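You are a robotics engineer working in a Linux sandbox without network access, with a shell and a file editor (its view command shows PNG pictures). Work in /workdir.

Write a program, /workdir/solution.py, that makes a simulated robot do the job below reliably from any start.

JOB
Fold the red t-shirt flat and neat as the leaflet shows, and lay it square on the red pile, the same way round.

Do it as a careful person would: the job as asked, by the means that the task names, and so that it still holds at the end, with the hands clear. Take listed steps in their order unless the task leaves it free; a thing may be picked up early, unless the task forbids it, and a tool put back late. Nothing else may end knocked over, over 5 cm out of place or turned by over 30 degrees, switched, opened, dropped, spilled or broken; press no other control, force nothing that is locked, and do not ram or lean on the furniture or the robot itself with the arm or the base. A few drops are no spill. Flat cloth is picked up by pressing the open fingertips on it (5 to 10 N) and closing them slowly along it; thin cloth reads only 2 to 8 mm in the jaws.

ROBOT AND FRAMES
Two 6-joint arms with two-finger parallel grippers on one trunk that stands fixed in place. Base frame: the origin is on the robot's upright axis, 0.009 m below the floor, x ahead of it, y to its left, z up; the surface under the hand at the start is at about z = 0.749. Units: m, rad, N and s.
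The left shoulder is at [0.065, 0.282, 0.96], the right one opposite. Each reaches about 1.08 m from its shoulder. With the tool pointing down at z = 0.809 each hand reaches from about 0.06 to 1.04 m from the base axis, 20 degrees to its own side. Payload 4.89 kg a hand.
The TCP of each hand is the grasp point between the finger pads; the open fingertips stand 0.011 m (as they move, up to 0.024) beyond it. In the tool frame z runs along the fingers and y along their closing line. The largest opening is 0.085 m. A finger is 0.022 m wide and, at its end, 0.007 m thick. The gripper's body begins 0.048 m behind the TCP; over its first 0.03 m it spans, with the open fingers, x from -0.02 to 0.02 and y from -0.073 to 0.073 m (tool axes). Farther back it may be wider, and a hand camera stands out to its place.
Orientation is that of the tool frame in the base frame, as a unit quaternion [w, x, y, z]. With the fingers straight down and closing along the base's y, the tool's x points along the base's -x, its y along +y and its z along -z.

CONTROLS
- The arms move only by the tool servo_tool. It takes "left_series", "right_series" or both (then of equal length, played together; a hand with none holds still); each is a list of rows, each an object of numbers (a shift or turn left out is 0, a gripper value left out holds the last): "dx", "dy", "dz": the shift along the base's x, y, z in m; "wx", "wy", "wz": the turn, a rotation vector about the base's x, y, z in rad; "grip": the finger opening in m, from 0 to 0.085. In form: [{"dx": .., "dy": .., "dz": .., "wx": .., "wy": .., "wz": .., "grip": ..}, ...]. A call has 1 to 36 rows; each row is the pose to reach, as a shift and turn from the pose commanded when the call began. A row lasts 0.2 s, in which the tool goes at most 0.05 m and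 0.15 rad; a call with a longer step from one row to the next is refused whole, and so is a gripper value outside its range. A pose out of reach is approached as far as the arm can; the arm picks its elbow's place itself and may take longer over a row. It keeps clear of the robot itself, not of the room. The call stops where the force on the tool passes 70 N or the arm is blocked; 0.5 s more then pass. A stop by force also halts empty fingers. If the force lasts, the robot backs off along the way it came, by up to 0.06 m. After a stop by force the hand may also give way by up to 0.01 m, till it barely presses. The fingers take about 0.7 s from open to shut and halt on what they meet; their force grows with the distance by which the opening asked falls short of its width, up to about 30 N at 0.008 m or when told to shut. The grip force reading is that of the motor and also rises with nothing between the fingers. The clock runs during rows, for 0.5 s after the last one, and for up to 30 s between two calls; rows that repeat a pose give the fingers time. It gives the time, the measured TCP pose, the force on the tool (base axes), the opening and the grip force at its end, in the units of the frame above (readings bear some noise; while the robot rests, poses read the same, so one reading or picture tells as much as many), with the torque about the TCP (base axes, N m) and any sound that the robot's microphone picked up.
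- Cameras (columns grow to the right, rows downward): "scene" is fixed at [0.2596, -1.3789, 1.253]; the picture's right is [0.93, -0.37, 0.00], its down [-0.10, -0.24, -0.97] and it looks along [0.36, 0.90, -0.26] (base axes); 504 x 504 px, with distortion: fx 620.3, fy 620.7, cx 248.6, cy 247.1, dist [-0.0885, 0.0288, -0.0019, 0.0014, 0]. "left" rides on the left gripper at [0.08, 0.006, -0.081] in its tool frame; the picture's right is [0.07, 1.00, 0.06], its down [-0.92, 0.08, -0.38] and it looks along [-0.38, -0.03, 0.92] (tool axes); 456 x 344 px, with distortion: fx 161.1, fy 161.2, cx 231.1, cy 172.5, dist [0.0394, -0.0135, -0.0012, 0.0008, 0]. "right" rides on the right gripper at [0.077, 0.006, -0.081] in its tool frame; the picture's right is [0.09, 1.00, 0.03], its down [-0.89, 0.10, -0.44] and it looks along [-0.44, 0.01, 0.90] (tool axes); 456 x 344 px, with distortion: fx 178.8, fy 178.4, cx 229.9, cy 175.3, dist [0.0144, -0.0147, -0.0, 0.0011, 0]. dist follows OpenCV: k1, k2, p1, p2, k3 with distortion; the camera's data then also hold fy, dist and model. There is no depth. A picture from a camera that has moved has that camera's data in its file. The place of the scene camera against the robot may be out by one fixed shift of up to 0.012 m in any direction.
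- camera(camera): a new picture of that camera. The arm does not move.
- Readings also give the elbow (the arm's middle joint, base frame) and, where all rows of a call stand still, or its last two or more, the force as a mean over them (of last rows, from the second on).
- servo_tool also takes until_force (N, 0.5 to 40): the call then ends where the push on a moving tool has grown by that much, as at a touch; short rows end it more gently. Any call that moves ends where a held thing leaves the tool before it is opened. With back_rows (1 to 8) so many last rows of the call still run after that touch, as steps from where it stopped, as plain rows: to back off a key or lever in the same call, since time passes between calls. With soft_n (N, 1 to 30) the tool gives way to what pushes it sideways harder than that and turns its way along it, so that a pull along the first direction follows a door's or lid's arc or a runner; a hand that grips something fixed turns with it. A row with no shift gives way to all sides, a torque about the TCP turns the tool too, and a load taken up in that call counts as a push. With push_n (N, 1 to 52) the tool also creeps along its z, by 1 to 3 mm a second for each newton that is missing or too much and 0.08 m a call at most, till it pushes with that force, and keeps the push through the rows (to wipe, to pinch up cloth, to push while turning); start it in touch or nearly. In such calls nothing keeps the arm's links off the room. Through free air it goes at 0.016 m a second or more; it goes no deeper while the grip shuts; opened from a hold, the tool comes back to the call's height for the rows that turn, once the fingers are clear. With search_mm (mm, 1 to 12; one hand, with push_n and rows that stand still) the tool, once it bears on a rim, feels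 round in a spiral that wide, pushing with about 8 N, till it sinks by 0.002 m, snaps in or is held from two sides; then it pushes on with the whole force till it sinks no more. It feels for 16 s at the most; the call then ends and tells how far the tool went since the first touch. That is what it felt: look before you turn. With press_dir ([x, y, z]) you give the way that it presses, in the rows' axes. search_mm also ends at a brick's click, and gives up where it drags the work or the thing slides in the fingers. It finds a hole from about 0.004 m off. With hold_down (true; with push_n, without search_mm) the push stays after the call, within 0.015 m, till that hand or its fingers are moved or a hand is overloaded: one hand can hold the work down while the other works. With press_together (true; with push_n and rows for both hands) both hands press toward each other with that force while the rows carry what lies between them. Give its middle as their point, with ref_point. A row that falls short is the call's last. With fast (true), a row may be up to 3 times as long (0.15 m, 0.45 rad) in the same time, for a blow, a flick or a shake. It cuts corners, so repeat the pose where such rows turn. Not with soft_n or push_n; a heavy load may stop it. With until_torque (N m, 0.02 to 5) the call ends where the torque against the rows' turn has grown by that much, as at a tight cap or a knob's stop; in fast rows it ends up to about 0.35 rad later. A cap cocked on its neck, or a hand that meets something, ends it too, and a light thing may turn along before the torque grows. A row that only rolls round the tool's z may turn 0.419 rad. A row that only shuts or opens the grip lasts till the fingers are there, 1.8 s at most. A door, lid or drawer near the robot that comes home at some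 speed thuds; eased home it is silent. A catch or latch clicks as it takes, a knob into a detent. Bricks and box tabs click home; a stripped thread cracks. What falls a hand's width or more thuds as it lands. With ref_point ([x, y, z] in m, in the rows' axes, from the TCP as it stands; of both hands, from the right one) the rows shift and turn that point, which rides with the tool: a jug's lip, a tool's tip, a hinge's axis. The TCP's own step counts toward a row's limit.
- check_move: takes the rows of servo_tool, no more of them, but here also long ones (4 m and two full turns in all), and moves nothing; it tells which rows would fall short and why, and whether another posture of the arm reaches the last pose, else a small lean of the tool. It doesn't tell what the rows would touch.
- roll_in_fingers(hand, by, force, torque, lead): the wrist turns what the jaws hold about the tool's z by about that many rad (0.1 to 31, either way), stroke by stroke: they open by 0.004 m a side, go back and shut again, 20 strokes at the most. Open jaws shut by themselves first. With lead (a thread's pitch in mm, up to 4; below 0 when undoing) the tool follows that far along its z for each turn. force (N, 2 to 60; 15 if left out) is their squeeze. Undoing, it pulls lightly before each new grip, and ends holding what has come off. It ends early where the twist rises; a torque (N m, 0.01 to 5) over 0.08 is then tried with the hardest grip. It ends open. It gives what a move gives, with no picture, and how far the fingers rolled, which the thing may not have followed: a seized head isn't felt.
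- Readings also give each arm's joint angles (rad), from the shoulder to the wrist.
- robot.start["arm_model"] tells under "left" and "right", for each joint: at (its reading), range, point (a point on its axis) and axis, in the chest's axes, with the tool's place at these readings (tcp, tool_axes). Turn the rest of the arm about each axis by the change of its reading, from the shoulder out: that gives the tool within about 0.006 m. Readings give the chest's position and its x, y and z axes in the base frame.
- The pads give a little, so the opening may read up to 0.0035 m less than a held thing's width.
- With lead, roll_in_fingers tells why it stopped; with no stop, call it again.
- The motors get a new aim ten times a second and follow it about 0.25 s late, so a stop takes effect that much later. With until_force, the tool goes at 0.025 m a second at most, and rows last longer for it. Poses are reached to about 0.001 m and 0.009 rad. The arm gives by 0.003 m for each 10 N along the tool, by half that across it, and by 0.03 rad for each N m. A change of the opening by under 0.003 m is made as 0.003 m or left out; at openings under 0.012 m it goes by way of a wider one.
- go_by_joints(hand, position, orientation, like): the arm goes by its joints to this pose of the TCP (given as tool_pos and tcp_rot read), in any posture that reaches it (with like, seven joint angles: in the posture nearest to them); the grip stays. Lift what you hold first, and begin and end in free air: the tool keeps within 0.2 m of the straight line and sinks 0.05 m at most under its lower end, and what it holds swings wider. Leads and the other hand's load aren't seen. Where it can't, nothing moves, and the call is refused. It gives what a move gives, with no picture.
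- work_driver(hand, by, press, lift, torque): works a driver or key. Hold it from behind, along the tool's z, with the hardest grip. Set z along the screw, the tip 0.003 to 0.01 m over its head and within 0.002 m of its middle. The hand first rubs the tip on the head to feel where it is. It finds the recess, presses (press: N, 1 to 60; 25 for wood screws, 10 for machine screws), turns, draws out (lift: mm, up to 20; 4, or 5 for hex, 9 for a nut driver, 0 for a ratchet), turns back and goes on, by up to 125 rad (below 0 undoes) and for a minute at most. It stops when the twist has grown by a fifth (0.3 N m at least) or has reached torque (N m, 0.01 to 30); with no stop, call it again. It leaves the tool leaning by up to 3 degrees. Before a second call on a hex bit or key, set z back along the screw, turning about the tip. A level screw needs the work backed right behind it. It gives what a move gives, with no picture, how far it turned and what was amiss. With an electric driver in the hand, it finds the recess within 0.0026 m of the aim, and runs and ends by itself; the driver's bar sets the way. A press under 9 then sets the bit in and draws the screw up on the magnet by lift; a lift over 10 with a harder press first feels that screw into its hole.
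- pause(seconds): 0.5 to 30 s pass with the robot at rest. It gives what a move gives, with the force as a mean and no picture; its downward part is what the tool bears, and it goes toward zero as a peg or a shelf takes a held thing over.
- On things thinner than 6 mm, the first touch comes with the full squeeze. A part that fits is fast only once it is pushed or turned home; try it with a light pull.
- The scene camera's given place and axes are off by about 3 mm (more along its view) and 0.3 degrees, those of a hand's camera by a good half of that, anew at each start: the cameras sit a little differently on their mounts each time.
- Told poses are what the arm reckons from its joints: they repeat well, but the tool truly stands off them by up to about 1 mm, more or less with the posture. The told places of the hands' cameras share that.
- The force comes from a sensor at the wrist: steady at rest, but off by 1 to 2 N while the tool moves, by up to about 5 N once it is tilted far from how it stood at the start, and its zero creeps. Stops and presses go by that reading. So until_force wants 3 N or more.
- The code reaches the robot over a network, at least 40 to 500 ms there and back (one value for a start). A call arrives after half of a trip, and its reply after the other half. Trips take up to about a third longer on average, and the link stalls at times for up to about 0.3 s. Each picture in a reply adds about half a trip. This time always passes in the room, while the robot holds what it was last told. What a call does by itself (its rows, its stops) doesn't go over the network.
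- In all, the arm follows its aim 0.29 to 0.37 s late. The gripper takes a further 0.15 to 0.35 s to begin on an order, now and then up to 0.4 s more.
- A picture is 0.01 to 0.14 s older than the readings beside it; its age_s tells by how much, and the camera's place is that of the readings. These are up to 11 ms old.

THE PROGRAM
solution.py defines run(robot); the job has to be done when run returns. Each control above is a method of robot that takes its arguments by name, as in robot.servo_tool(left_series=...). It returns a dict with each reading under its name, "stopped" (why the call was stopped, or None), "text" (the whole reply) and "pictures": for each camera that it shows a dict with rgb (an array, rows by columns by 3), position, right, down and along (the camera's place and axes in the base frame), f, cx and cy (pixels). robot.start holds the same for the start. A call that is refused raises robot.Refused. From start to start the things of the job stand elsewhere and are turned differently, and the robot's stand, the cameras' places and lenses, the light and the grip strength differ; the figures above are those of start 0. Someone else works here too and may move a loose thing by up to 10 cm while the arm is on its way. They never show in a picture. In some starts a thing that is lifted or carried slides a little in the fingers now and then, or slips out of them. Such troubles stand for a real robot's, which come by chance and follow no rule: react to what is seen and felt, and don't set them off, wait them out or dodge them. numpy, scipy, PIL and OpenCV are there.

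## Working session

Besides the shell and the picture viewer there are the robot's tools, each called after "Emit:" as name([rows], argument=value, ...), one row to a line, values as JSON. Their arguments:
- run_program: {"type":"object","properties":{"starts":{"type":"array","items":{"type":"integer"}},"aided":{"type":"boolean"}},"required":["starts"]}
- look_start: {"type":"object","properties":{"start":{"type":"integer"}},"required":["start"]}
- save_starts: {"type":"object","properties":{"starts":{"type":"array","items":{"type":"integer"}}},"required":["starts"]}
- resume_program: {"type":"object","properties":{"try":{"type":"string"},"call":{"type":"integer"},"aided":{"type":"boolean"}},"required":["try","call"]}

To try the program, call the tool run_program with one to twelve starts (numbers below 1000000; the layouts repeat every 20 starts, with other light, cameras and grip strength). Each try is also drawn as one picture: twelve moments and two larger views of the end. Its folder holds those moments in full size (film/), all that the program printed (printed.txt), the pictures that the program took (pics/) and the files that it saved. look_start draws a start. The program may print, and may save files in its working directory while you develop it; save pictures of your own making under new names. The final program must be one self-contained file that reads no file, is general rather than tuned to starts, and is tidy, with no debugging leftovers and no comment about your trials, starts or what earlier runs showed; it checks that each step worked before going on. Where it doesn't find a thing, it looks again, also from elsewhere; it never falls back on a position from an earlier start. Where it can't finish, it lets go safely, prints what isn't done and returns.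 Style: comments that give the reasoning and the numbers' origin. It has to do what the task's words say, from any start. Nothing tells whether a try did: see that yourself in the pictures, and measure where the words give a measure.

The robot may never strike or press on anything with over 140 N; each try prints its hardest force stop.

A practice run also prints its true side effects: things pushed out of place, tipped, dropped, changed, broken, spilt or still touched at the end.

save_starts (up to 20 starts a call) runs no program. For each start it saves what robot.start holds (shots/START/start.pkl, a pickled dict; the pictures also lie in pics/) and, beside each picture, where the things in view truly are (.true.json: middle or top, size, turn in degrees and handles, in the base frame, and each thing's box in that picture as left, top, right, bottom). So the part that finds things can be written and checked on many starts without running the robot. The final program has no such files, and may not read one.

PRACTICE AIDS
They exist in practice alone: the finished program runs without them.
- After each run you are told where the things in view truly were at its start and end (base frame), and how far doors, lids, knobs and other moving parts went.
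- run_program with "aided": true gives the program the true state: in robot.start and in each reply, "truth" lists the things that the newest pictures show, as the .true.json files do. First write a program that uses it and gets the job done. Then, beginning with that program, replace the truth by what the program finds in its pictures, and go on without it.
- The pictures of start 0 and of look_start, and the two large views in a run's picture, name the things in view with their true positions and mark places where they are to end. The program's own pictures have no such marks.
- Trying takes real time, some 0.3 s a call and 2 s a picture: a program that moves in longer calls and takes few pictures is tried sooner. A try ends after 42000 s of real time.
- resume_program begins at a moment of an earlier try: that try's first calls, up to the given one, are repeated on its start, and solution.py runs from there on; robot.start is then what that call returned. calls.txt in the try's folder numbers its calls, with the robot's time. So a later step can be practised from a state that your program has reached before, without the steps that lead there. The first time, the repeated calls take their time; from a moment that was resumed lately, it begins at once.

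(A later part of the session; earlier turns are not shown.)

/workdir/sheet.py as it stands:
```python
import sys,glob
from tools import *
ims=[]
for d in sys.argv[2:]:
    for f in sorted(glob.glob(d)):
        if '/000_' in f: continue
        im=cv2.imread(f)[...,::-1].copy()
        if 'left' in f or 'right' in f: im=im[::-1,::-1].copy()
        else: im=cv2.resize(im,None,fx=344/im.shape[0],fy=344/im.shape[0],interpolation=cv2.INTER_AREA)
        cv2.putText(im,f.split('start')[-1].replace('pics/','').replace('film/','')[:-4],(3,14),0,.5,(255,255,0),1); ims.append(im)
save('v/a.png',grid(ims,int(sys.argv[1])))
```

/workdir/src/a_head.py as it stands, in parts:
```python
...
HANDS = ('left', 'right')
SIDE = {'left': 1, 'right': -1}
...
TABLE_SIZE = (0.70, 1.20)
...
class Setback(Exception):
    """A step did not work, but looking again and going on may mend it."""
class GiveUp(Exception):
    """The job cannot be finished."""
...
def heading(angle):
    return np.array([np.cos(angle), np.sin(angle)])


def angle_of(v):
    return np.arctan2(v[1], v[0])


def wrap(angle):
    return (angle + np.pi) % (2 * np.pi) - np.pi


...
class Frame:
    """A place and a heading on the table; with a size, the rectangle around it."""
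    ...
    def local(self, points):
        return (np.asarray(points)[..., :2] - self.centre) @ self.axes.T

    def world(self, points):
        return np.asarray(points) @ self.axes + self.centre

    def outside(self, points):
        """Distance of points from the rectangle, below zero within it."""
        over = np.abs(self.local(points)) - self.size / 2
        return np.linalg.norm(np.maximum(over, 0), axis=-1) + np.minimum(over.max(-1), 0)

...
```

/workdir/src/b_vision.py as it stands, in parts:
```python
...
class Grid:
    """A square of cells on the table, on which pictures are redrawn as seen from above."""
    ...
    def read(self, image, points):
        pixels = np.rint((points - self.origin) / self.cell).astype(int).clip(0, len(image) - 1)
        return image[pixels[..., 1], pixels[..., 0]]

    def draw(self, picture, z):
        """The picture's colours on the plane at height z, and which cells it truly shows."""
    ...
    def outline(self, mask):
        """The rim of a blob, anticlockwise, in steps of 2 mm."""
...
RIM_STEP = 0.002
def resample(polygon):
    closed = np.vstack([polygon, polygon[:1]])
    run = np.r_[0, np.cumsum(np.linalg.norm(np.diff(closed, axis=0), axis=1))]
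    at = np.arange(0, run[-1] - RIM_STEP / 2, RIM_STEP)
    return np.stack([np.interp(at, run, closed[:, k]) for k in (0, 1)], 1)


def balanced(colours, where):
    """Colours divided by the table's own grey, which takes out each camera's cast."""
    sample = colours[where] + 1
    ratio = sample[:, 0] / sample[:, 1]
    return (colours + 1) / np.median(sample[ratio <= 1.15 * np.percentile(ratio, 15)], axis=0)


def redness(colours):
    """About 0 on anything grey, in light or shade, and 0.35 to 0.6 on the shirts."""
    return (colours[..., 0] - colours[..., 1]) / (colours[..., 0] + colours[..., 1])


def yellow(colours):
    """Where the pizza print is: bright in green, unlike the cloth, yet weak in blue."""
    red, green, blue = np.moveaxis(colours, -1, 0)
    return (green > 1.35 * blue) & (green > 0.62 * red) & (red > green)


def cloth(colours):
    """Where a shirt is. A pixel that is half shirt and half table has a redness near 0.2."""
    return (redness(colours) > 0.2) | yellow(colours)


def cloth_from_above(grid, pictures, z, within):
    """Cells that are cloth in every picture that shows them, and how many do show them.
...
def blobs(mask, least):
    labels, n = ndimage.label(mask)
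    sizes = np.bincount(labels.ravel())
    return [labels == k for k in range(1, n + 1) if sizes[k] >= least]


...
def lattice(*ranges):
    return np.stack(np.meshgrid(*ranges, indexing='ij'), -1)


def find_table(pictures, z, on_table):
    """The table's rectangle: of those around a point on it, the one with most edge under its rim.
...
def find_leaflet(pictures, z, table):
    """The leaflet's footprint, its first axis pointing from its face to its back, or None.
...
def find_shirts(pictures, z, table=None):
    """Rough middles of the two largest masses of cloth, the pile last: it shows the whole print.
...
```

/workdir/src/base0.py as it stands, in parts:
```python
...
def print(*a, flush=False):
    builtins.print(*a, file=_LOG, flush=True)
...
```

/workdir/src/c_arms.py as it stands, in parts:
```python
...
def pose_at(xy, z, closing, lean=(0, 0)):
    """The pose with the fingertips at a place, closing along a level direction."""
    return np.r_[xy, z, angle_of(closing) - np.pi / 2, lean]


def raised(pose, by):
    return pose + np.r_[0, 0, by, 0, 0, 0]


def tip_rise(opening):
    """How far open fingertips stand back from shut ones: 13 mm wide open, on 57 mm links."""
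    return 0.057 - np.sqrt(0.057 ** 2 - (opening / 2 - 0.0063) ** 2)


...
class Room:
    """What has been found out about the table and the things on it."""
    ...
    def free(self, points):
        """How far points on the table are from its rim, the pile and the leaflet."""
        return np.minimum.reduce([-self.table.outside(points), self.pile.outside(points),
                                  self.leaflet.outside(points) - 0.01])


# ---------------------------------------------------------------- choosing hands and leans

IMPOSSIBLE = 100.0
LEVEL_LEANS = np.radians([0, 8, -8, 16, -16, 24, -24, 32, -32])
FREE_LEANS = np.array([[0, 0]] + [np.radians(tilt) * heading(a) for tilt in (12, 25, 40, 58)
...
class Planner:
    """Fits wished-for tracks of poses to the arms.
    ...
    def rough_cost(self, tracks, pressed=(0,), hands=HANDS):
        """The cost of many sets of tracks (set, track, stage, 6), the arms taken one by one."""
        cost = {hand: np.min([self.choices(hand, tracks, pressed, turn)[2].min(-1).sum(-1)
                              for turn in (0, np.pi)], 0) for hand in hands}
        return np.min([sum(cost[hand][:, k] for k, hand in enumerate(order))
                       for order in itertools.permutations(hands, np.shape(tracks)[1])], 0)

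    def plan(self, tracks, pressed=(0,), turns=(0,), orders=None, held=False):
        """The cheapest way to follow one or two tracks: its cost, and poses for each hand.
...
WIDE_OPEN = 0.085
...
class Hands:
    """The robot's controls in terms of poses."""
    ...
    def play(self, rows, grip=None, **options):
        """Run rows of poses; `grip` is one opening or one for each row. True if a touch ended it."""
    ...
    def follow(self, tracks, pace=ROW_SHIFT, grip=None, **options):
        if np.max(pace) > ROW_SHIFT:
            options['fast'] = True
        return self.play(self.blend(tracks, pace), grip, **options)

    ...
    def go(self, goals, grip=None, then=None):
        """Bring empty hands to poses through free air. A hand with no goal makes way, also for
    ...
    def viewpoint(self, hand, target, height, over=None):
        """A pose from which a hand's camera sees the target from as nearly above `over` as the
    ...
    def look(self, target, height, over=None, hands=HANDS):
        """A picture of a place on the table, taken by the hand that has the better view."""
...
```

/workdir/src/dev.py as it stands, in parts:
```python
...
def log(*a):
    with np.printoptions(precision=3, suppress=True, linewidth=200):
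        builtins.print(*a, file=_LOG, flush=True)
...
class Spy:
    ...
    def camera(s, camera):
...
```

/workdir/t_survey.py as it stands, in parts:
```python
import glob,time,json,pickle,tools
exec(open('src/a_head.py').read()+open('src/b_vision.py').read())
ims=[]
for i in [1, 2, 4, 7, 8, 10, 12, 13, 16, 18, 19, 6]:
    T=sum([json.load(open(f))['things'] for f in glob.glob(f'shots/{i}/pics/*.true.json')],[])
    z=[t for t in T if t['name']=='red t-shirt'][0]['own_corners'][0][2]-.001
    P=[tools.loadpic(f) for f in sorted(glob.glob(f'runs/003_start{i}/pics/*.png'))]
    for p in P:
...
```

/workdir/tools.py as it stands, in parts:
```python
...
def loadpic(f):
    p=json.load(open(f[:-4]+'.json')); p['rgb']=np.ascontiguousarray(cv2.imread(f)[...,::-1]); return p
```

View /workdir/v/a.png

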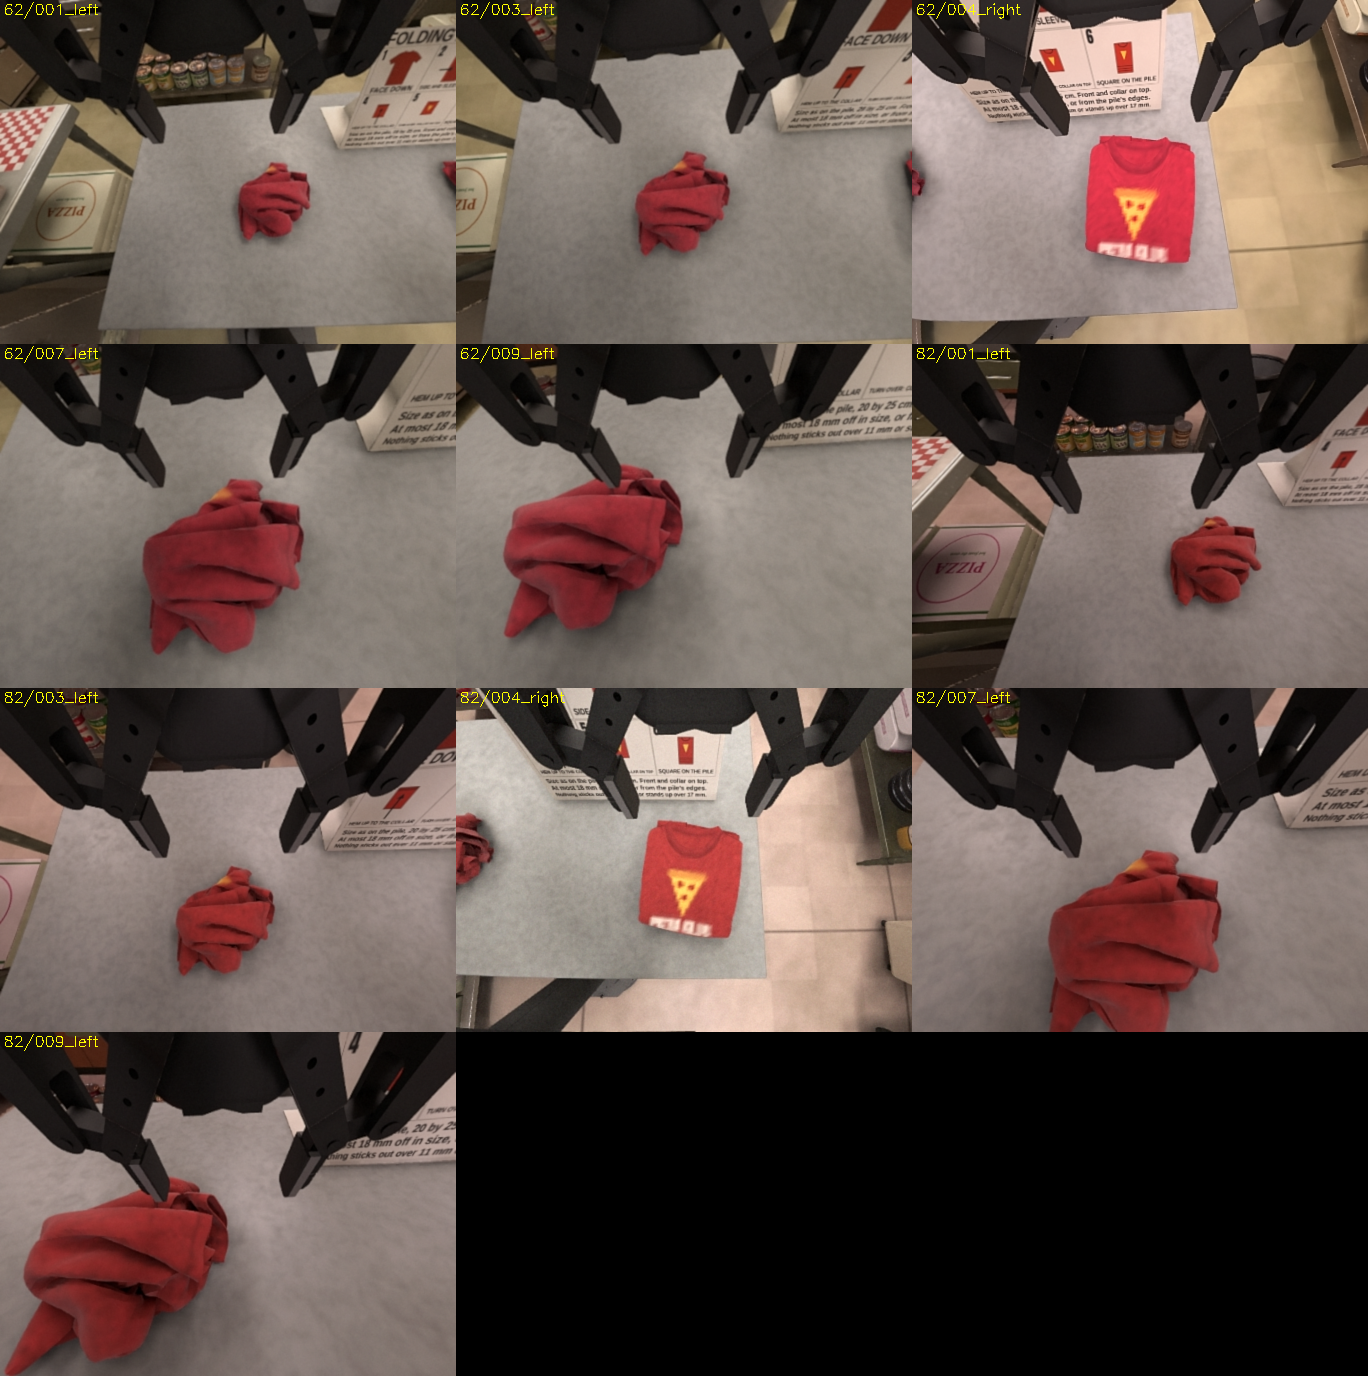

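```bash
cd /workdir && python3 sheet.py 3 'runs/008_start62/pics/02[678]*.png' 'runs/008_start82/pics/02[4-9]*.png'; cat runs/008_start82/log.txt | cut -c1-200 | grep -v time: | tail -22; cat shots/2/pics/000_left.true.json
```

```text
[   7.0 t=6.2] touch l:[0.5001, 0.3502, 0.7605] F[0.5, 0.0, 0.5] w0.0403 g0.0 r:[0.5905, -0.2903, 1.0681] F[0.0, 0.6, -0.4] w0.0851 g0.0 stopped in row 13 (left hand): the force on the tool changed by
zt 0.738170893735756 truth 0.74
[   9.2 t=8.0] up l:[0.4991, 0.35, 0.9395] F[0.1, -0.2, -0.5] w0.0403 g0.2 r:[0.5904, -0.2903, 1.0681] F[-0.7, 0.8, -0.5] w0.0851 g0.1 None
[ 113.3 t=11.3] above l:[0.4978, 0.123, 0.7672] F[0.5, -1.2, 10.2] w0.0409 g2.6 r:[0.5903, -0.2905, 1.0683] F[-0.1, 0.3, 0.4] w0.0851 g0.0 None
[ 301.5 t=14.8] pinch l:[0.4968, 0.1243, 0.7695] F[-1.2, 1.0, 6.1] w0.0036 g21.4 r:[0.5903, -0.2905, 1.0683] F[-0.3, 0.7, 0.3] w0.0851 g0.1 None
[ 410.0 t=17.4] drag l:[0.5191, 0.4198, 0.8558] F[0.4, -0.3, -0.7] w0.0036 g21.8 r:[0.5003, -0.0991, 0.9383] F[0.1, 0.7, 0.2] w0.0851 g0.0 None
   truth right [[0.455, 0.373, 0.74], [0.508, 0.285, 0.743], [0.507, 0.222, 0.739], [0.488, 0.426, 0.785]] [0.625, 0.275, 0.748] 0.84 0.18
   truth scene [[0.455, 0.373, 0.74], [0.508, 0.285, 0.743], [0.507, 0.222, 0.739], [0.488, 0.426, 0.785]] [0.625, 0.275, 0.748] 0.84 0.18
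[ 497.0 t=20.8] above l:[0.5193, 0.4196, 0.8559] F[-0.2, -0.6, -0.5] w0.0036 g21.5 r:[0.5093, 0.2302, 0.7663] F[-1.2, 0.9, 6.8] w0.0409 g0.3 None
[ 665.6 t=24.3] pinch l:[0.5192, 0.4198, 0.8559] F[-0.1, -0.4, -0.6] w0.0036 g21.9 r:[0.5094, 0.23, 0.7679] F[-0.5, 1.1, 6.9] w0.0031 g21.6 None
[ 797.5 t=27.3] lift2 l:[0.5502, 0.3299, 1.2885] F[0.0, -0.2, -0.7] w0.0031 g21.3 r:[0.5497, -0.0904, 1.2843] F[-1.9, 2.0, -1.3] w0.0031 g21.4 None
[ 850.0 t=28.5] stretch l:[0.55, 0.3399, 1.2878] F[-0.1, -1.1, -0.9] w0.0036 g22.1 r:[0.5503, -0.0996, 1.2844] F[-1.9, 3.0, -1.0] w0.0031 g21.7 None
[ 905.1 t=29.7] stretch l:[0.5501, 0.3517, 1.2877] F[0.1, -3.5, -0.6] w0.0036 g21.5 r:[0.5492, -0.1113, 1.2839] F[-1.8, 5.2, -1.0] w0.0036 g22.2 None
   truth scene [[0.549, 0.312, 0.971], [0.556, -0.012, 0.972], [0.559, -0.112, 1.256], [0.54, 0.376, 1.218]] [0.574, 0.122, 1.152] 1.294 0.15
   truth left [[0.549, 0.312, 0.971], [0.557, -0.011, 0.972], [0.559, -0.112, 1.256], [0.54, 0.376, 1.218]] [0.574, 0.122, 1.152] 1.294 0.15
   truth right [[0.549, 0.312, 0.971], [0.556, -0.011, 0.972], [0.559, -0.112, 1.256], [0.54, 0.376, 1.218]] [0.574, 0.122, 1.152] 1.294 0.15
[1144.4 t=36.9] lay l:[0.3302, 0.3444, 0.7737] F[0.9, -1.3, -0.3] w0.0031 g22.1 r:[0.3297, -0.1051, 0.7702] F[0.0, 2.2, 1.3] w0.0031 g21.7 None
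[1194.3 t=38.7] open l:[0.3295, 0.3449, 0.7737] F[0.7, 0.3, 0.0] w0.0403 g0.0 r:[0.3295, -0.105, 0.7698] F[-0.1, 0.4, 0.6] w0.0403 g0.0 None
[1233.2 t=41.4] up l:[0.5503, 0.2698, 1.0881] F[-0.1, -0.1, -0.8] w0.0851 g0.1 r:[0.5499, -0.08, 1.0842] F[-0.3, 0.8, 0.2] w0.0851 g0.1 None
   truth left [[0.59, 0.327, 0.74], [0.604, -0.015, 0.743], [0.336, -0.105, 0.742], [0.352, 0.368, 0.739]] [0.448, 0.121, 0.744] 0.772 0.61
   truth right [[0.59, 0.327, 0.74], [0.604, -0.015, 0.743], [0.336, -0.105, 0.742], [0.352, 0.368, 0.739]] [0.448, 0.121, 0.744] 0.772 0.61
   truth scene [[0.59, 0.327, 0.74], [0.604, -0.015, 0.743], [0.336, -0.105, 0.742], [0.352, 0.368, 0.739]] [0.448, 0.121, 0.744] 0.772 0.61
{"time_s": 0.0, "things": [{"name": "red t-shirt", "centre": [0.557, 0.053, 0.762], "corners": [[0.451, 0.134, 0.747], [0.562, -0.053, 0.744], [0.674, 0.033, 0.738], [0.543, 0.152, 0.741]], "top_z": 0.82, "own_corners": [[0.477, 0.062, 0.733], [0.55, 0.023, 0.736], [0.557, -0.034, 0.733], [0.489, 0.133, 0.733]], "lies_open": 0.18, "neck": [0.658, 0.042, 0.741], "box": [81, 86, 186, 187]}, {"name": "shirt leaflet", "centre": [0.795, -0.409, 0.864], "size": [0.42, 0.193, 0.265], "yaw": -91.0, "tilt": 0, "foot_top_z": [0.732, 0.997], "box": [-54, 181, 55, 328]}]}
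```

View /workdir/v/a.png

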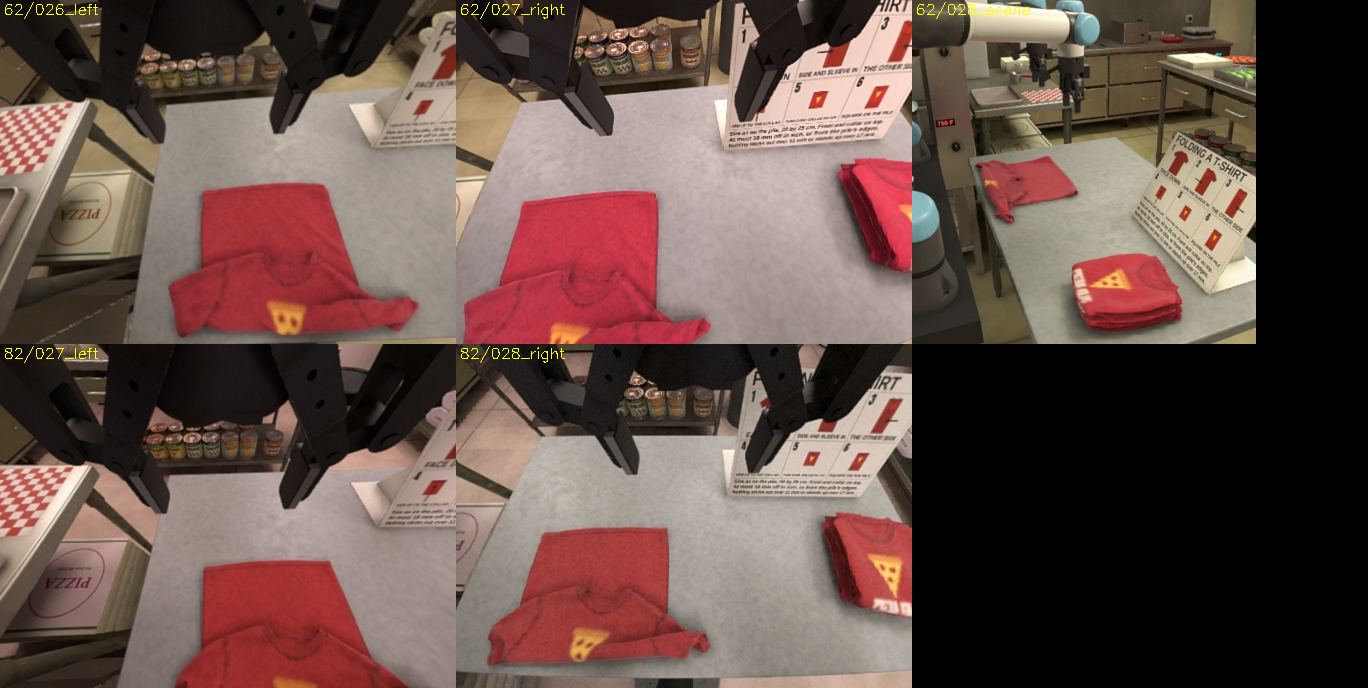

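```bash
cd /workdir && cat > t_rooms.py <<'E'
import glob,time,json,pickle,tools
exec(open('src/a_head.py').read()+open('src/b_vision.py').read())
R={}
for i in [1, 2, 4, 6, 7, 8, 10, 12, 13, 16, 18, 19]:
    T=sum([json.load(open(f))['things'] for f in glob.glob(f'shots/{i}/pics/*.true.json')],[])
    sh=[t for t in T if t['name']=='red t-shirt'][0]
    z=sh['own_corners'][0][2]-.001
    P=[tools.loadpic(f) for f in sorted(glob.glob(f'runs/003_start{i}/pics/*.png'))]
    for p in P:
        if p['f']<300: p['hidden']=np.zeros((344,456),'u1'); p['hidden'][195:]=1
    tb=find_table(P[2:],z,np.array(sh['centre'][:2]))
    lf=[t for t in T if 'leaf' in t['name']][0]
    pl=max([t for t in T if t['name'] not in ('red t-shirt','shirt leaflet') and 'size' in t and abs(t['size'][2]-.021)<.005],key=lambda t:t['centre'][2])
    d=np.subtract(sh['own_corners'][3],sh['own_corners'][2])
    R[i]=dict(z=z,table=(tb.centre,tb.angle),leaflet=(lf['centre'][:2],np.radians(lf['yaw']+90)),pile=(pl['centre'][:2],np.radians(pl['yaw']+90)),heap=(sh['centre'][:2],angle_of(d)))
    print(i,tb.centre.round(2),round(np.degrees(tb.angle)),'pile',tb.local(pl['centre']).round(2),pl['yaw']+90,'leaf',tb.local(lf['centre']).round(2),'heap',tb.local(sh['centre']).round(2),round(np.degrees(angle_of(d))))
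pickle.dump(R,open('rooms.pkl','wb'))
print(pl)
out=[]
for i in range(20):
    T=sum([json.load(open(f))['things'] for f in glob.glob(f'shots/{i}/pics/*.true.json')],[])
    sh=[t for t in T if t['name']=='red t-shirt'][0]; d=np.subtract(sh['own_corners'][3],sh['own_corners'][2]); out.append((i,round(np.degrees(angle_of(d))),[round(c,2) for c in sh['centre'][:2]]))
print(out)
E
python3 t_rooms.py
```

```text
Traceback (most recent call last):
  File "/workdir/t_rooms.py", line 12, in <module>
    lf=[t for t in T if 'leaf' in t['name']][0]
       ~~~~~~~~~~~~~~~~~~~~~~~~~~~~~~~~~~~~~^^^
IndexError: list index out of range
```

```bash
cd /workdir && python3 - <<'E'
s=open('t_rooms.py').read()
s=s.replace("lf=[t for t in T if 'leaf' in t['name']][0]","lf=[t for t in T if 'leaf' in t['name']]\n    if lf: lf=lf[0]\n    else:\n        f=find_leaflet(P[2:],z,tb); lf=dict(centre=list(f.centre),yaw=np.degrees(f.angle)-90)")
s=s.replace("key=lambda t:t['centre'][2])","key=lambda t:t['centre'][2],default=None) or dict(centre=list(find_shirts(P[3:],z,tb)[1]),yaw=np.degrees(tb.angle)-90)")
open('t_rooms.py','w').write(s)
E
python3 t_rooms.py
```

```text
1 [ 0.79 -0.13] -2 pile [-0.17 -0.31] 9.0 leaf [ 0.17 -0.28] heap [-0.11  0.07] 103
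2 [ 0.62 -0.11] -1 pile [-0.11 -0.44] -1.0 leaf [ 0.18 -0.29] heap [-0.07  0.17] 112
4 [ 0.61 -0.09] 5 pile [-0.12 -0.35] 30.0 leaf [ 0.22 -0.35] heap [-0.02  0.06] 103
6 [0.82 0.04] -2 pile [-0.15 -0.36] -13.0 leaf [ 0.16 -0.38] heap [-0.08  0.06] 78
7 [ 0.8  -0.38] -40 pile [-0.08 -0.32] -23.0 leaf [ 0.23 -0.35] heap [-0.06  0.16] 53
8 [ 0.68 -0.06] 1 pile [-0.06 -0.39] 18.0 leaf [ 0.23 -0.25] heap [-0.05  0.13] 126
10 [0.65 0.03] -4 pile [-0.12 -0.27] -31.0 leaf [ 0.2  -0.29] heap [-0.06  0.08] 105
12 [ 0.64 -0.22] -6 pile [-0.14 -0.35] -9.0 leaf [ 0.2  -0.36] heap [-0.01  0.15] 105
13 [ 0.79 -0.09] -3 pile [-0.17 -0.37] -3.0 leaf [ 0.21 -0.33] heap [-0.11  0.11] 85
16 [ 0.7  -0.07] 6 pile [-0.14 -0.42] 16.0 leaf [ 0.17 -0.32] heap [-0.05  0.06] 110
18 [ 0.9  -0.15] -47 pile [-0.17 -0.42] -51.0 leaf [ 0.16 -0.37] heap [-0.05  0.06] 54
19 [ 1.05 -0.13] -6 pile [-0.11 -0.4 ] 14.0 leaf [ 0.2  -0.34] heap [-0.08  0.16] 76
{'name': 'folded red t-shirt', 'centre': [0.893, -0.518, 0.799], 'size': [0.215, 0.244, 0.021], 'yaw': -76.0, 'tilt': 0, 'foot_top_z': [0.789, 0.809], 'box': [140, 332, 332, 410]}
[(0, 90, [0.69, 0.06]), (1, 103, [0.69, -0.06]), (2, 112, [0.56, 0.05]), (3, 93, [0.66, 0.01]), (4, 103, [0.58, -0.03]), (5, 103, [0.68, 0.02]), (6, 78, [0.75, 0.1]), (7, 53, [0.85, -0.21]), (8, 126, [0.62, 0.07]), (9, 84, [0.68, -0.09]), (10, 105, [0.59, 0.12]), (11, 93, [0.73, -0.04]), (12, 105, [0.64, -0.07]), (13, 85, [0.69, 0.02]), (14, 128, [0.69, 0.03]), (15, 109, [0.64, 0.01]), (16, 110, [0.64, -0.02]), (17, 96, [0.59, 0.01]), (18, 54, [0.91, -0.07]), (19, 76, [0.98, 0.03])]
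```

```bash
cd /workdir && cat > t_feas.py <<'E'
import pickle,time,sys
exec(''.join(open(f'src/{n}.py').read() for n in ('a_head','b_vision','c_arms')))
R=pickle.load(open('rooms.pkl','rb')); st=pickle.load(open('shots/2/start.pkl','rb'))
arms={h:Arm(h,st) for h in HANDS}
L=.495;W=.1725;F=.103
half=np.array([[-L/2,W],[L/2-.16,W],[L/2-.19,.225],[L/2-.10,.272],[L/2-.025,.15],[L/2,.06]])
T=np.vstack([half,half[::-1]*[1,-1]])
def mk(r):
    room=Room(); room.z=r['z']; room.table=Frame(*r['table'],TABLE_SIZE); room.leaflet=Frame(*r['leaflet'],LEAFLET_SIZE); room.pile=Frame(*r['pile'],(.26,.23)); return room
def moves(f,z):
    a,b=f.axes
    P=lambda p,h,c,l=(0,0):pose_at(f.world(p),z+h,c,l)
    M={}
    for s in (1,-1):
        M[s]=([[P((x,s*u),0,b),P((x,s*F),.75*(u-F),b),P((x,s*(2*F-u)),.015,b)] for x,u in ((-L/2+.02,W-.005),(L/2-.115,.255))],(0,))
    M['hem']=([[P((-L/2,u),0,a),P((0,u),.2,a),P((L/2-.015,u),.02,a)] for u in (.075,-.075)],(0,))
    M['lay']=([[P((L/2,u),L+.02,b),P((0,u),L/2,b),P((-L/2,u),.02,b)] for u in (W,-W)],())
    return M
for i,r in R.items():
    room=mk(r); pl=Planner(arms,room); t0=time.time(); out=[]
    for ang in range(0,360,30):
        C=room.table.world(lattice(np.arange(-.16,.1,.03),np.arange(-.1,.4,.03)).reshape(-1,2))
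        fs=[Frame(c,np.radians(ang)) for c in C]
        fs=[f for f in fs if room.free(f.world(resample(T)[::20])).min()>0.015]
        if not fs: out.append('  --      '); continue
        Ms=[moves(f,room.z) for f in fs]
        rough=sum(pl.rough_cost(np.array([m[k][0] for m in Ms]),Ms[0][k][1]) for k in Ms[0])
        best=None
        for j in np.argsort(rough)[:7]:
            c=[pl.plan(t,p)[0] for t,p in Ms[j].values()]
            if best is None or sum(c)<sum(best[0]): best=(c,fs[j].centre)
        out.append(''.join('X' if c>100 else str(min(9,int(c))) for c in best[0])+f'{best[1][1]:+.2f} ')
    print(f'{i:2}',*out,round(time.time()-t0),flush=True)
E
timeout 500 python3 t_feas.py
```

```text
 1 0002+0.13  0XXX+0.04  0X2X+0.07  0X23+0.13  0XX2+0.16  2XX1+0.10  21X0+0.07  X0XX+0.07  X0XX+0.10  X022+0.10  X01X+0.07  X01X+0.07  19
 2 0001+0.18  0002+0.15  0001+0.03  1011+0.12  0110+0.09  0X00+0.12  0000+0.15  0000-0.00  00X0+0.12  0110+0.06  0010+0.03  0001+0.12  33
 4 0000+0.01  0001+0.05  0001+0.05  1000+0.11  0000+0.14  0000+0.08  0000+0.07  0000+0.07  10X0+0.08  0010+0.02  0000+0.02  0001+0.11  40
 6 022X+0.18  0XXX+0.09  0XXX+0.12  0X54+0.15  0XX3+0.30  2XX2+0.18  X3X1+0.12  X0XX+0.12  X0XX+0.18  X0X2+0.15  X01X+0.15  X01X+0.18  18
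 7 2XXX-0.29  2X2X-0.23  2XXX-0.27  0XXX-0.24  0XXX-0.23  1XXX-0.23  XXXX-0.25  XXXX-0.27  X051-0.26  X0XX-0.27  X0XX-0.23  X2XX-0.25  13
 8 0001+0.17  011X+0.17  0112+0.11  3101+0.17  0X10+0.17  0X00+0.17  0000+0.17  10X0+0.05  10XX+0.20  X010+0.14  X010+0.11  X001+0.14  25
10 0061+0.24  00XX+0.21  003X+0.24  3132+0.23  1X30+0.21  0X00+0.27  2XX0+0.24  00XX+0.18  10XX+0.23  X1X0+0.21  X210+0.24  X001+0.24  21
12 0000+0.05  0002+0.04  0001+0.05  0010-0.01  0030+0.01  0000+0.02  0000+0.08  3010-0.04  0030-0.02  0010+0.02  0002-0.10  0001+0.08  39
13 0002+0.11  0X2X-0.01  0X2X+0.02  0X42+0.08  0XX2+0.17  0XX2+0.08  11X0+0.05  X0XX+0.05  X0X5+0.08  X032+0.11  X01X+0.02  X00X+0.05  22
16 0001+0.12  0X03+0.07  0012+0.12  0011+0.16  0X40+0.10  0X01+0.12  0000+0.12  10X0+0.00  10X1+0.13  1011+0.09  X011+0.06  0001+0.09  31
18 XXXX-0.10  0XXX-0.06  2XXX-0.04  1XXX-0.02  2XXX+0.00  XXXX-0.06  XXXX-0.02  XXXX-0.02  X0XX-0.02  X0XX-0.04  XXXX-0.00  XXXX-0.06  12
19 XXXX+0.01  XXXX-0.08  2XXX+0.07  0XXX+0.01  XXXX+0.01  XXXX+0.04  XXXX-0.05  XXXX+0.07  X6XX+0.10  X0XX+0.01  XXXX+0.01  XXXX+0.01  10
```

```bash
cd /workdir && cat > src/d_shirt.py <<'E'


# ---------------------------------------------------------------- the shirt in the pictures
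#
# The shirt's frame has its origin in the middle of the body and its first axis toward the
# collar. The outline was measured on the shirt lying flat.

LENGTH, HALF_WIDTH = 0.495, 0.1725
TOP = LENGTH / 2
HALF_OUTLINE = np.array([(-TOP, HALF_WIDTH),                 # corner of the hem
                         (TOP - 0.160, HALF_WIDTH),          # armpit
                         (TOP - 0.190, 0.225),               # lower corner of the cuff
                         (TOP - 0.100, 0.272),               # upper corner of the cuff
                         (TOP - 0.025, 0.150),               # shoulder
                         (TOP, 0.062),                       # side of the collar
                         (TOP - 0.015, 0.025)])              # back of the neck
OUTLINE = resample(np.vstack([HALF_OUTLINE, HALF_OUTLINE[::-1] * [1, -1]]))
SHIRT_AREA = cv2.contourArea(OUTLINE.astype(np.float32))
FOLDED_SIZE = (0.247, 0.208)   # between the leaflet's 25 by 20 cm and the pile's 24.4 by 21.5
CREASE = FOLDED_SIZE[1] / 2


def folded_outline(sides, halved=False):
    """The outline with these sides (1: left, -1: right) folded in, and the hem up if halved."""
    low = [0 if halved else -1, -CREASE if -1 in sides else -1]
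    return np.clip(OUTLINE, low, [1, CREASE if 1 in sides else 1])


class Sight:
    """The shirt as seen from above."""

    def __init__(self, grid, mask, printed):
        self.grid, self.mask = grid, mask
        self.rim = grid.outline(mask)
        self.centre = grid.xy[mask].mean(0)
        self.area = mask.sum() * grid.cell ** 2
        self.printed = grid.xy[mask & printed]
        self.depths = grid.cell * np.where(mask, ndimage.distance_transform_edt(mask) - 0.5,
                                           0.5 - ndimage.distance_transform_edt(~mask))

    def depth(self, points):
        """How far points lie inside the rim."""
        pixels = (np.atleast_2d(points) - self.grid.origin) / self.grid.cell
        return ndimage.map_coordinates(self.depths, pixels.T[::-1], order=1, mode='nearest')

    def edge(self, point, outward):
        """Where the line through a point leaves the cloth, as near that point as it does."""
        steps = np.arange(-0.08, 0.08, 0.001)
        inside = self.depth(point + steps[:, None] * outward) > 0
        leaves = steps[:-1][inside[:-1] & ~inside[1:]]
        if not len(leaves):
            raise Setback('an edge of the shirt is not where it should be')
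        return point + leaves[np.abs(leaves).argmin()] * outward

    def corners(self, arm=0.026, widest=np.radians(130)):
        """Where the rim juts out: its index there, the angle, and the direction into the cloth."""
        steps = round(arm / RIM_STEP)
        ahead, behind = (np.roll(self.rim, k, 0) - self.rim for k in (-steps, steps))
        angles = (angle_of(behind.T) - angle_of(ahead.T)) % (2 * np.pi)
        sharpest = angles == ndimage.minimum_filter1d(angles, 2 * steps + 1, mode='wrap')
        return [(k, angles[k], heading(angle_of(ahead[k]) + angles[k] / 2))
                for k in np.flatnonzero(sharpest & (angles < widest))]

    def hem(self):
        """The two corners of the hem, or None: a straight edge as long as the shirt is wide,
        from which both sides leave at right angles."""
        best = (1, None)
        for (first, *_), (second, *_) in itertools.permutations(self.corners(0.04), 2):
            rim = np.roll(self.rim, -first, 0)
            last = (second - first) % len(rim)
            along, inward = Frame(rim[0], angle_of(rim[last] - rim[0])).local(rim).T
            if last + 90 < len(rim):
                width = along[last]
                sides = np.r_[along[-45:], along[last:last + 45] - width]
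                flaw = max(abs(width - 2 * HALF_WIDTH + 0.015) / 0.05, np.abs(inward[:last]).max() / 0.04,
                           np.abs(sides).max() / 0.04, 0.06 / max(min(inward[-45], inward[last + 45]), 1e-3))
                if flaw < best[0]:
                    best = (flaw, rim[[0, last]])
        return best[1]

    def fit(self, outline, guess):
        """The shirt's frame if it has this outline, and the worst misfit either way."""
        def misfit(place):
            return self.depth(Frame(place[:2], place[2]).world(outline[::3]))

        place = np.r_[guess.centre, guess.angle]
        place[:2] += self.rim.mean(0) - guess.world(outline.mean(0))
        for scale in (0.02, 0.004):
            place = optimize.least_squares(misfit, place, loss='cauchy', f_scale=scale, x_scale=(1, 1, 5)).x
        frame = Frame(place[:2], place[2])
        seen = frame.local(self.rim)
        return frame, max(cKDTree(outline).query(seen)[0].max(), cKDTree(seen).query(outline)[0].max())


def find_pile(picture, z, near):
    """The pile's footprint, its first axis toward the collar, and the cells of its print; or None.

    The pizza slice points away from the collar, so its cells are skewed that way.
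    """
    grid = Grid(near, 0.34, 0.002)
    colours, shown = grid.draw(picture, z)
    if shown.mean() < 0.2:
        return None
    colours = balanced(colours, shown)
    printed = ndimage.binary_opening(yellow(colours) & shown)
    red = ndimage.binary_opening((redness(colours) > 0.2) & shown, iterations=2)
    for blob in blobs(ndimage.binary_opening(ndimage.binary_fill_holes(red), iterations=6), 0.035 / grid.cell ** 2):
        slices = blobs(ndimage.binary_fill_holes(printed & blob), 0.002 / grid.cell ** 2)
        centre, size, degrees = cv2.minAreaRect(grid.xy[blob].astype(np.float32))
        if slices and max(size) < 0.31 and shown[ndimage.binary_dilation(blob, iterations=3)].all():
            cells = grid.xy[max(slices, key=np.sum)]
            quarter = min(range(4), key=lambda k: np.mean(
                ((cells - cells.mean(0)) @ heading(np.radians(degrees + 90 * k))) ** 3))
            return Frame(centre, wrap(np.radians(degrees + 90 * quarter)), np.roll(size, quarter)), cells
    return None
E
cat > src/e_scout.py <<'E'


# ---------------------------------------------------------------- finding the things

PINCH_OPENING = 0.044
CLOTH_HEIGHT = 0.004           # the level of a flat shirt's rim: two layers


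class Scout:
    """Looks and feels, and keeps the room's description up to date."""

    def __init__(self, hands, planner):
        self.hands, self.planner, self.room = hands, planner, hands.room
        self.shirt_at = self.pile_print = None

    def survey(self):
        """Find the heap, the pile, the table and the leaflet, keeping above the leaflet's height."""
        hands, room = self.hands, self.room
        pictures, shirts = [], []
        for ahead, aside in ((0.65, 0.25), (0.95, 0.3), (0.6, 0.6), (1.0, 0.0)):
            hands.go({hand: hands.viewpoint(hand, np.array([ahead, aside * SIDE[hand] - 0.1]), 0.65,
                                            np.array([0.65, 0.3 * SIDE[hand] - 0.05]))[1] for hand in HANDS}, WIDE_OPEN)
            pictures += [hands.picture(hand) for hand in HANDS]
            shirts = find_shirts(pictures, room.z) if len(pictures) > 2 else []
            if len(shirts) == 2:
                break
        else:
            raise GiveUp('the shirt and the pile were not both found')
        pictures.append(hands.robot.camera(camera='scene')['pictures']['scene'])
        for felt in (False, True):
            room.table = find_table(pictures, room.z, shirts[0])
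            room.leaflet = find_leaflet(pictures, room.z, room.table)
            shirts = find_shirts(pictures[:-1], room.z, room.table)
            if len(shirts) < 2 or not room.leaflet:
                raise GiveUp('the things on the table were not all found')
            self.shirt_at, room.pile = shirts[0], Frame(shirts[1], room.table.angle, (0.28, 0.28))
            if not felt:
                spots = room.spots(0.08)
                apart = np.linalg.norm(spots - self.shirt_at, axis=1)
                room.z = self.feel(spots[apart > 0.3], apart[apart > 0.3], room.z)
        room.pile_height = self.feel(room.pile.world([(0, 0), (-0.04, 0)]), [0, 0.1], room.z + room.pile_height) - room.z
        self.measure_pile()

    def feel(self, spots, dislike, rough_z):
        """The height of the surface, by a touch at the handiest of some spots."""
        tracks = np.array([[[pose_at(spot, rough_z + 0.03, (0, 1))]] for spot in spots])
        cost, plan = self.planner.plan(tracks[np.argmin(self.planner.rough_cost(tracks) + dislike)])
        if cost > IMPOSSIBLE:
            raise GiveUp('the table or the pile is out of reach')
        (hand, (pose,)), = plan.items()
        self.hands.go({hand: pose}, PINCH_OPENING)
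        touched = self.hands.follow({hand: [raised(pose, -0.065)]}, 0.002, until_force=4)
        # A leaning finger touches with the corner of its 22 mm wide tip.
        lean = np.linalg.norm(pose[4:])
        z = self.hands.pose[hand][2] + tip_rise(PINCH_OPENING) - 0.011 * np.sin(lean)
        self.hands.follow({hand: [raised(pose, 0.06)]})
        if not touched:
            raise GiveUp('no surface was felt where one was seen')
        return z

    def sight_pile(self):
        room = self.room
        for height, back in ((0.48, 0), (0.6, 0.05), (0.7, 0.15)):
            picture = self.hands.look(room.pile.centre, height, room.pile.centre - back * room.table.axes[0])
            found = find_pile(picture, room.z + room.pile_height - 0.005, room.pile.centre)
            if found:
                return found
        raise Setback('the pile was not recognised')

    def measure_pile(self):
        self.room.pile, self.pile_print = self.sight_pile()

    def shirt_in(self, pictures):
        """The shirt in these pictures or None, and places at its rim that they do not show."""
        room = self.room
        grid = Grid(self.shirt_at, 0.6, 0.002)
        within = (room.table.outside(grid.xy) < 0.03) & (room.leaflet.outside(grid.xy) > 0)
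        common, count, printed = cloth_from_above(grid, pictures, room.z + CLOTH_HEIGHT, within)
        common = ndimage.binary_opening(common & (room.pile.outside(grid.xy) > 0.012), iterations=2)
        found = blobs(ndimage.binary_fill_holes(common), 0.012 / grid.cell ** 2)
        if not found:
            return None, []
        mask = max(found, key=np.sum)
        return Sight(grid, mask, printed > 0.2), grid.xy[ndimage.binary_dilation(mask, iterations=4) & (count == 0)]

    def sight_shirt(self):
        """The whole shirt, from above and from either side, so that only its footprint counts."""
        hands, table = self.hands, self.room.table
        for target in (self.shirt_at, *table.world([(-0.1, 0.3), (-0.1, 0), (0.15, 0.2)])):
            self.shirt_at = target
            pictures = [hands.look(target, 0.62)]
            sight, unseen = self.shirt_in(pictures)
            if sight:
                break
        else:
            raise GiveUp('the shirt is not on the table')
        self.shirt_at = sight.centre
        radius = np.linalg.norm(sight.rim - sight.centre, axis=1).max()
        for hand in HANDS:
            over = sight.centre + [0, SIDE[hand] * min(radius + 0.03, 0.2)]
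            pictures.append(hands.look(sight.centre, min(0.2 + 1.2 * radius, 0.55), over, [hand]))
        for _ in range(4):
            sight, unseen = self.shirt_in(pictures)
            if not sight:
                break
            if not len(unseen):
                self.shirt_at = sight.centre
                return sight
            pictures.append(hands.look(unseen[len(unseen) // 2], 0.55))
        raise Setback('the shirt could not be seen whole')

    def still_there(self, sight, hand, spot):
        """Whether the hand's camera shows the cloth around a spot as it was sighted."""
        grid = Grid(spot, 0.2, 0.002)
        colours, shown = grid.draw(self.hands.picture(hand), self.room.z + CLOTH_HEIGHT)
        seen = cloth(balanced(colours, shown & (self.room.table.outside(grid.xy) < 0)))
        depth = sight.grid.read(sight.depths, grid.xy)
        near = shown & (np.linalg.norm(grid.xy - spot, axis=-1) < 0.06)
        # High folds hide some of the table beside the rim, so that test is the milder one.
        return seen[near & (depth > 0.005)].mean() > 0.93 and seen[near & (np.abs(depth + 0.011) < 0.005)].mean() < 0.45
E
python3 - <<'E'
s=open('/workdir/src/c_arms.py').read()
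s=s.replace("""                                  self.leaflet.outside(points) - 0.01])
""","""                                  self.leaflet.outside(points) - 0.01])

    def spots(self, margin):
        \"\"\"Places on the table, 3 cm apart, with that much free room around them.\"\"\"
        spots = self.table.world(lattice(*(np.arange(-size / 2, size / 2, 0.03) for size in TABLE_SIZE)))
        return spots[self.free(spots) > margin]
""")
open('/workdir/src/c_arms.py','w').write(s)
E
cat > src/x1.py <<'E'
def run(robot):
    robot=Spy(robot); room=Room(); hands=Hands(robot,room); planner=Planner(hands.arms,room); scout=Scout(hands,planner)
    scout.survey()
    log('z',room.z,room.pile_height,'table',room.table.centre,room.table.angle,'leaf',room.leaflet.centre,np.degrees(room.leaflet.angle),'pile',room.pile.centre,np.degrees(room.pile.angle),room.pile.size,scout.pile_print.mean(0))
    log([(t['name'][:8],t['centre'],t.get('yaw'),t.get('foot_top_z')) for t in robot.all if 'shirt' in t['name']])
    sight=scout.sight_shirt()
    pickle.dump((room.z,[(f.centre,f.angle,f.size) for f in (room.table,room.leaflet,room.pile)],sight.rim,sight.corners(),sight.printed,robot.truth),open('sight.pkl','wb'))
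    # two-hand press on the bare table
    spots=room.spots(0.06); spots=spots[np.linalg.norm(spots-sight.centre,axis=1)>0.24]
    P={h:pose_at(spots[np.linalg.norm(spots-[0.5,0.3*SIDE[h]+.1],axis=1).argmin()],room.z+0.01,(0,1)) for h in HANDS}
    hands.go({h:raised(p,.12) for h,p in P.items()},PINCH_OPENING)
    hands.follow({h:[raised(p,.03),p] for h,p in P.items()},[.044,.015])
    g=np.array([1,1,1,.66,.33,0,0]) if START%2 else np.array([1,1,.66,.33,0])
    hands.play({h:np.array([hands.pose[h]+np.r_[0,(1-f)*.022,0,0,0,0] for f in g]) for h in P},g*PINCH_OPENING,push_n=7)
    log(hands.reply['text'])
    hands.follow({h:[raised(p,.1)] for h,p in P.items()})
E
cat > build.sh <<'E'
#!/bin/bash
cd /workdir/src; cat a_head.py b_vision.py c_arms.py d_shirt.py e_scout.py "$@" > ../solution.py; python3 -m py_compile ../solution.py
E
chmod +x build.sh; ./build.sh dev.py x1.py
```

```text
(no output)
```

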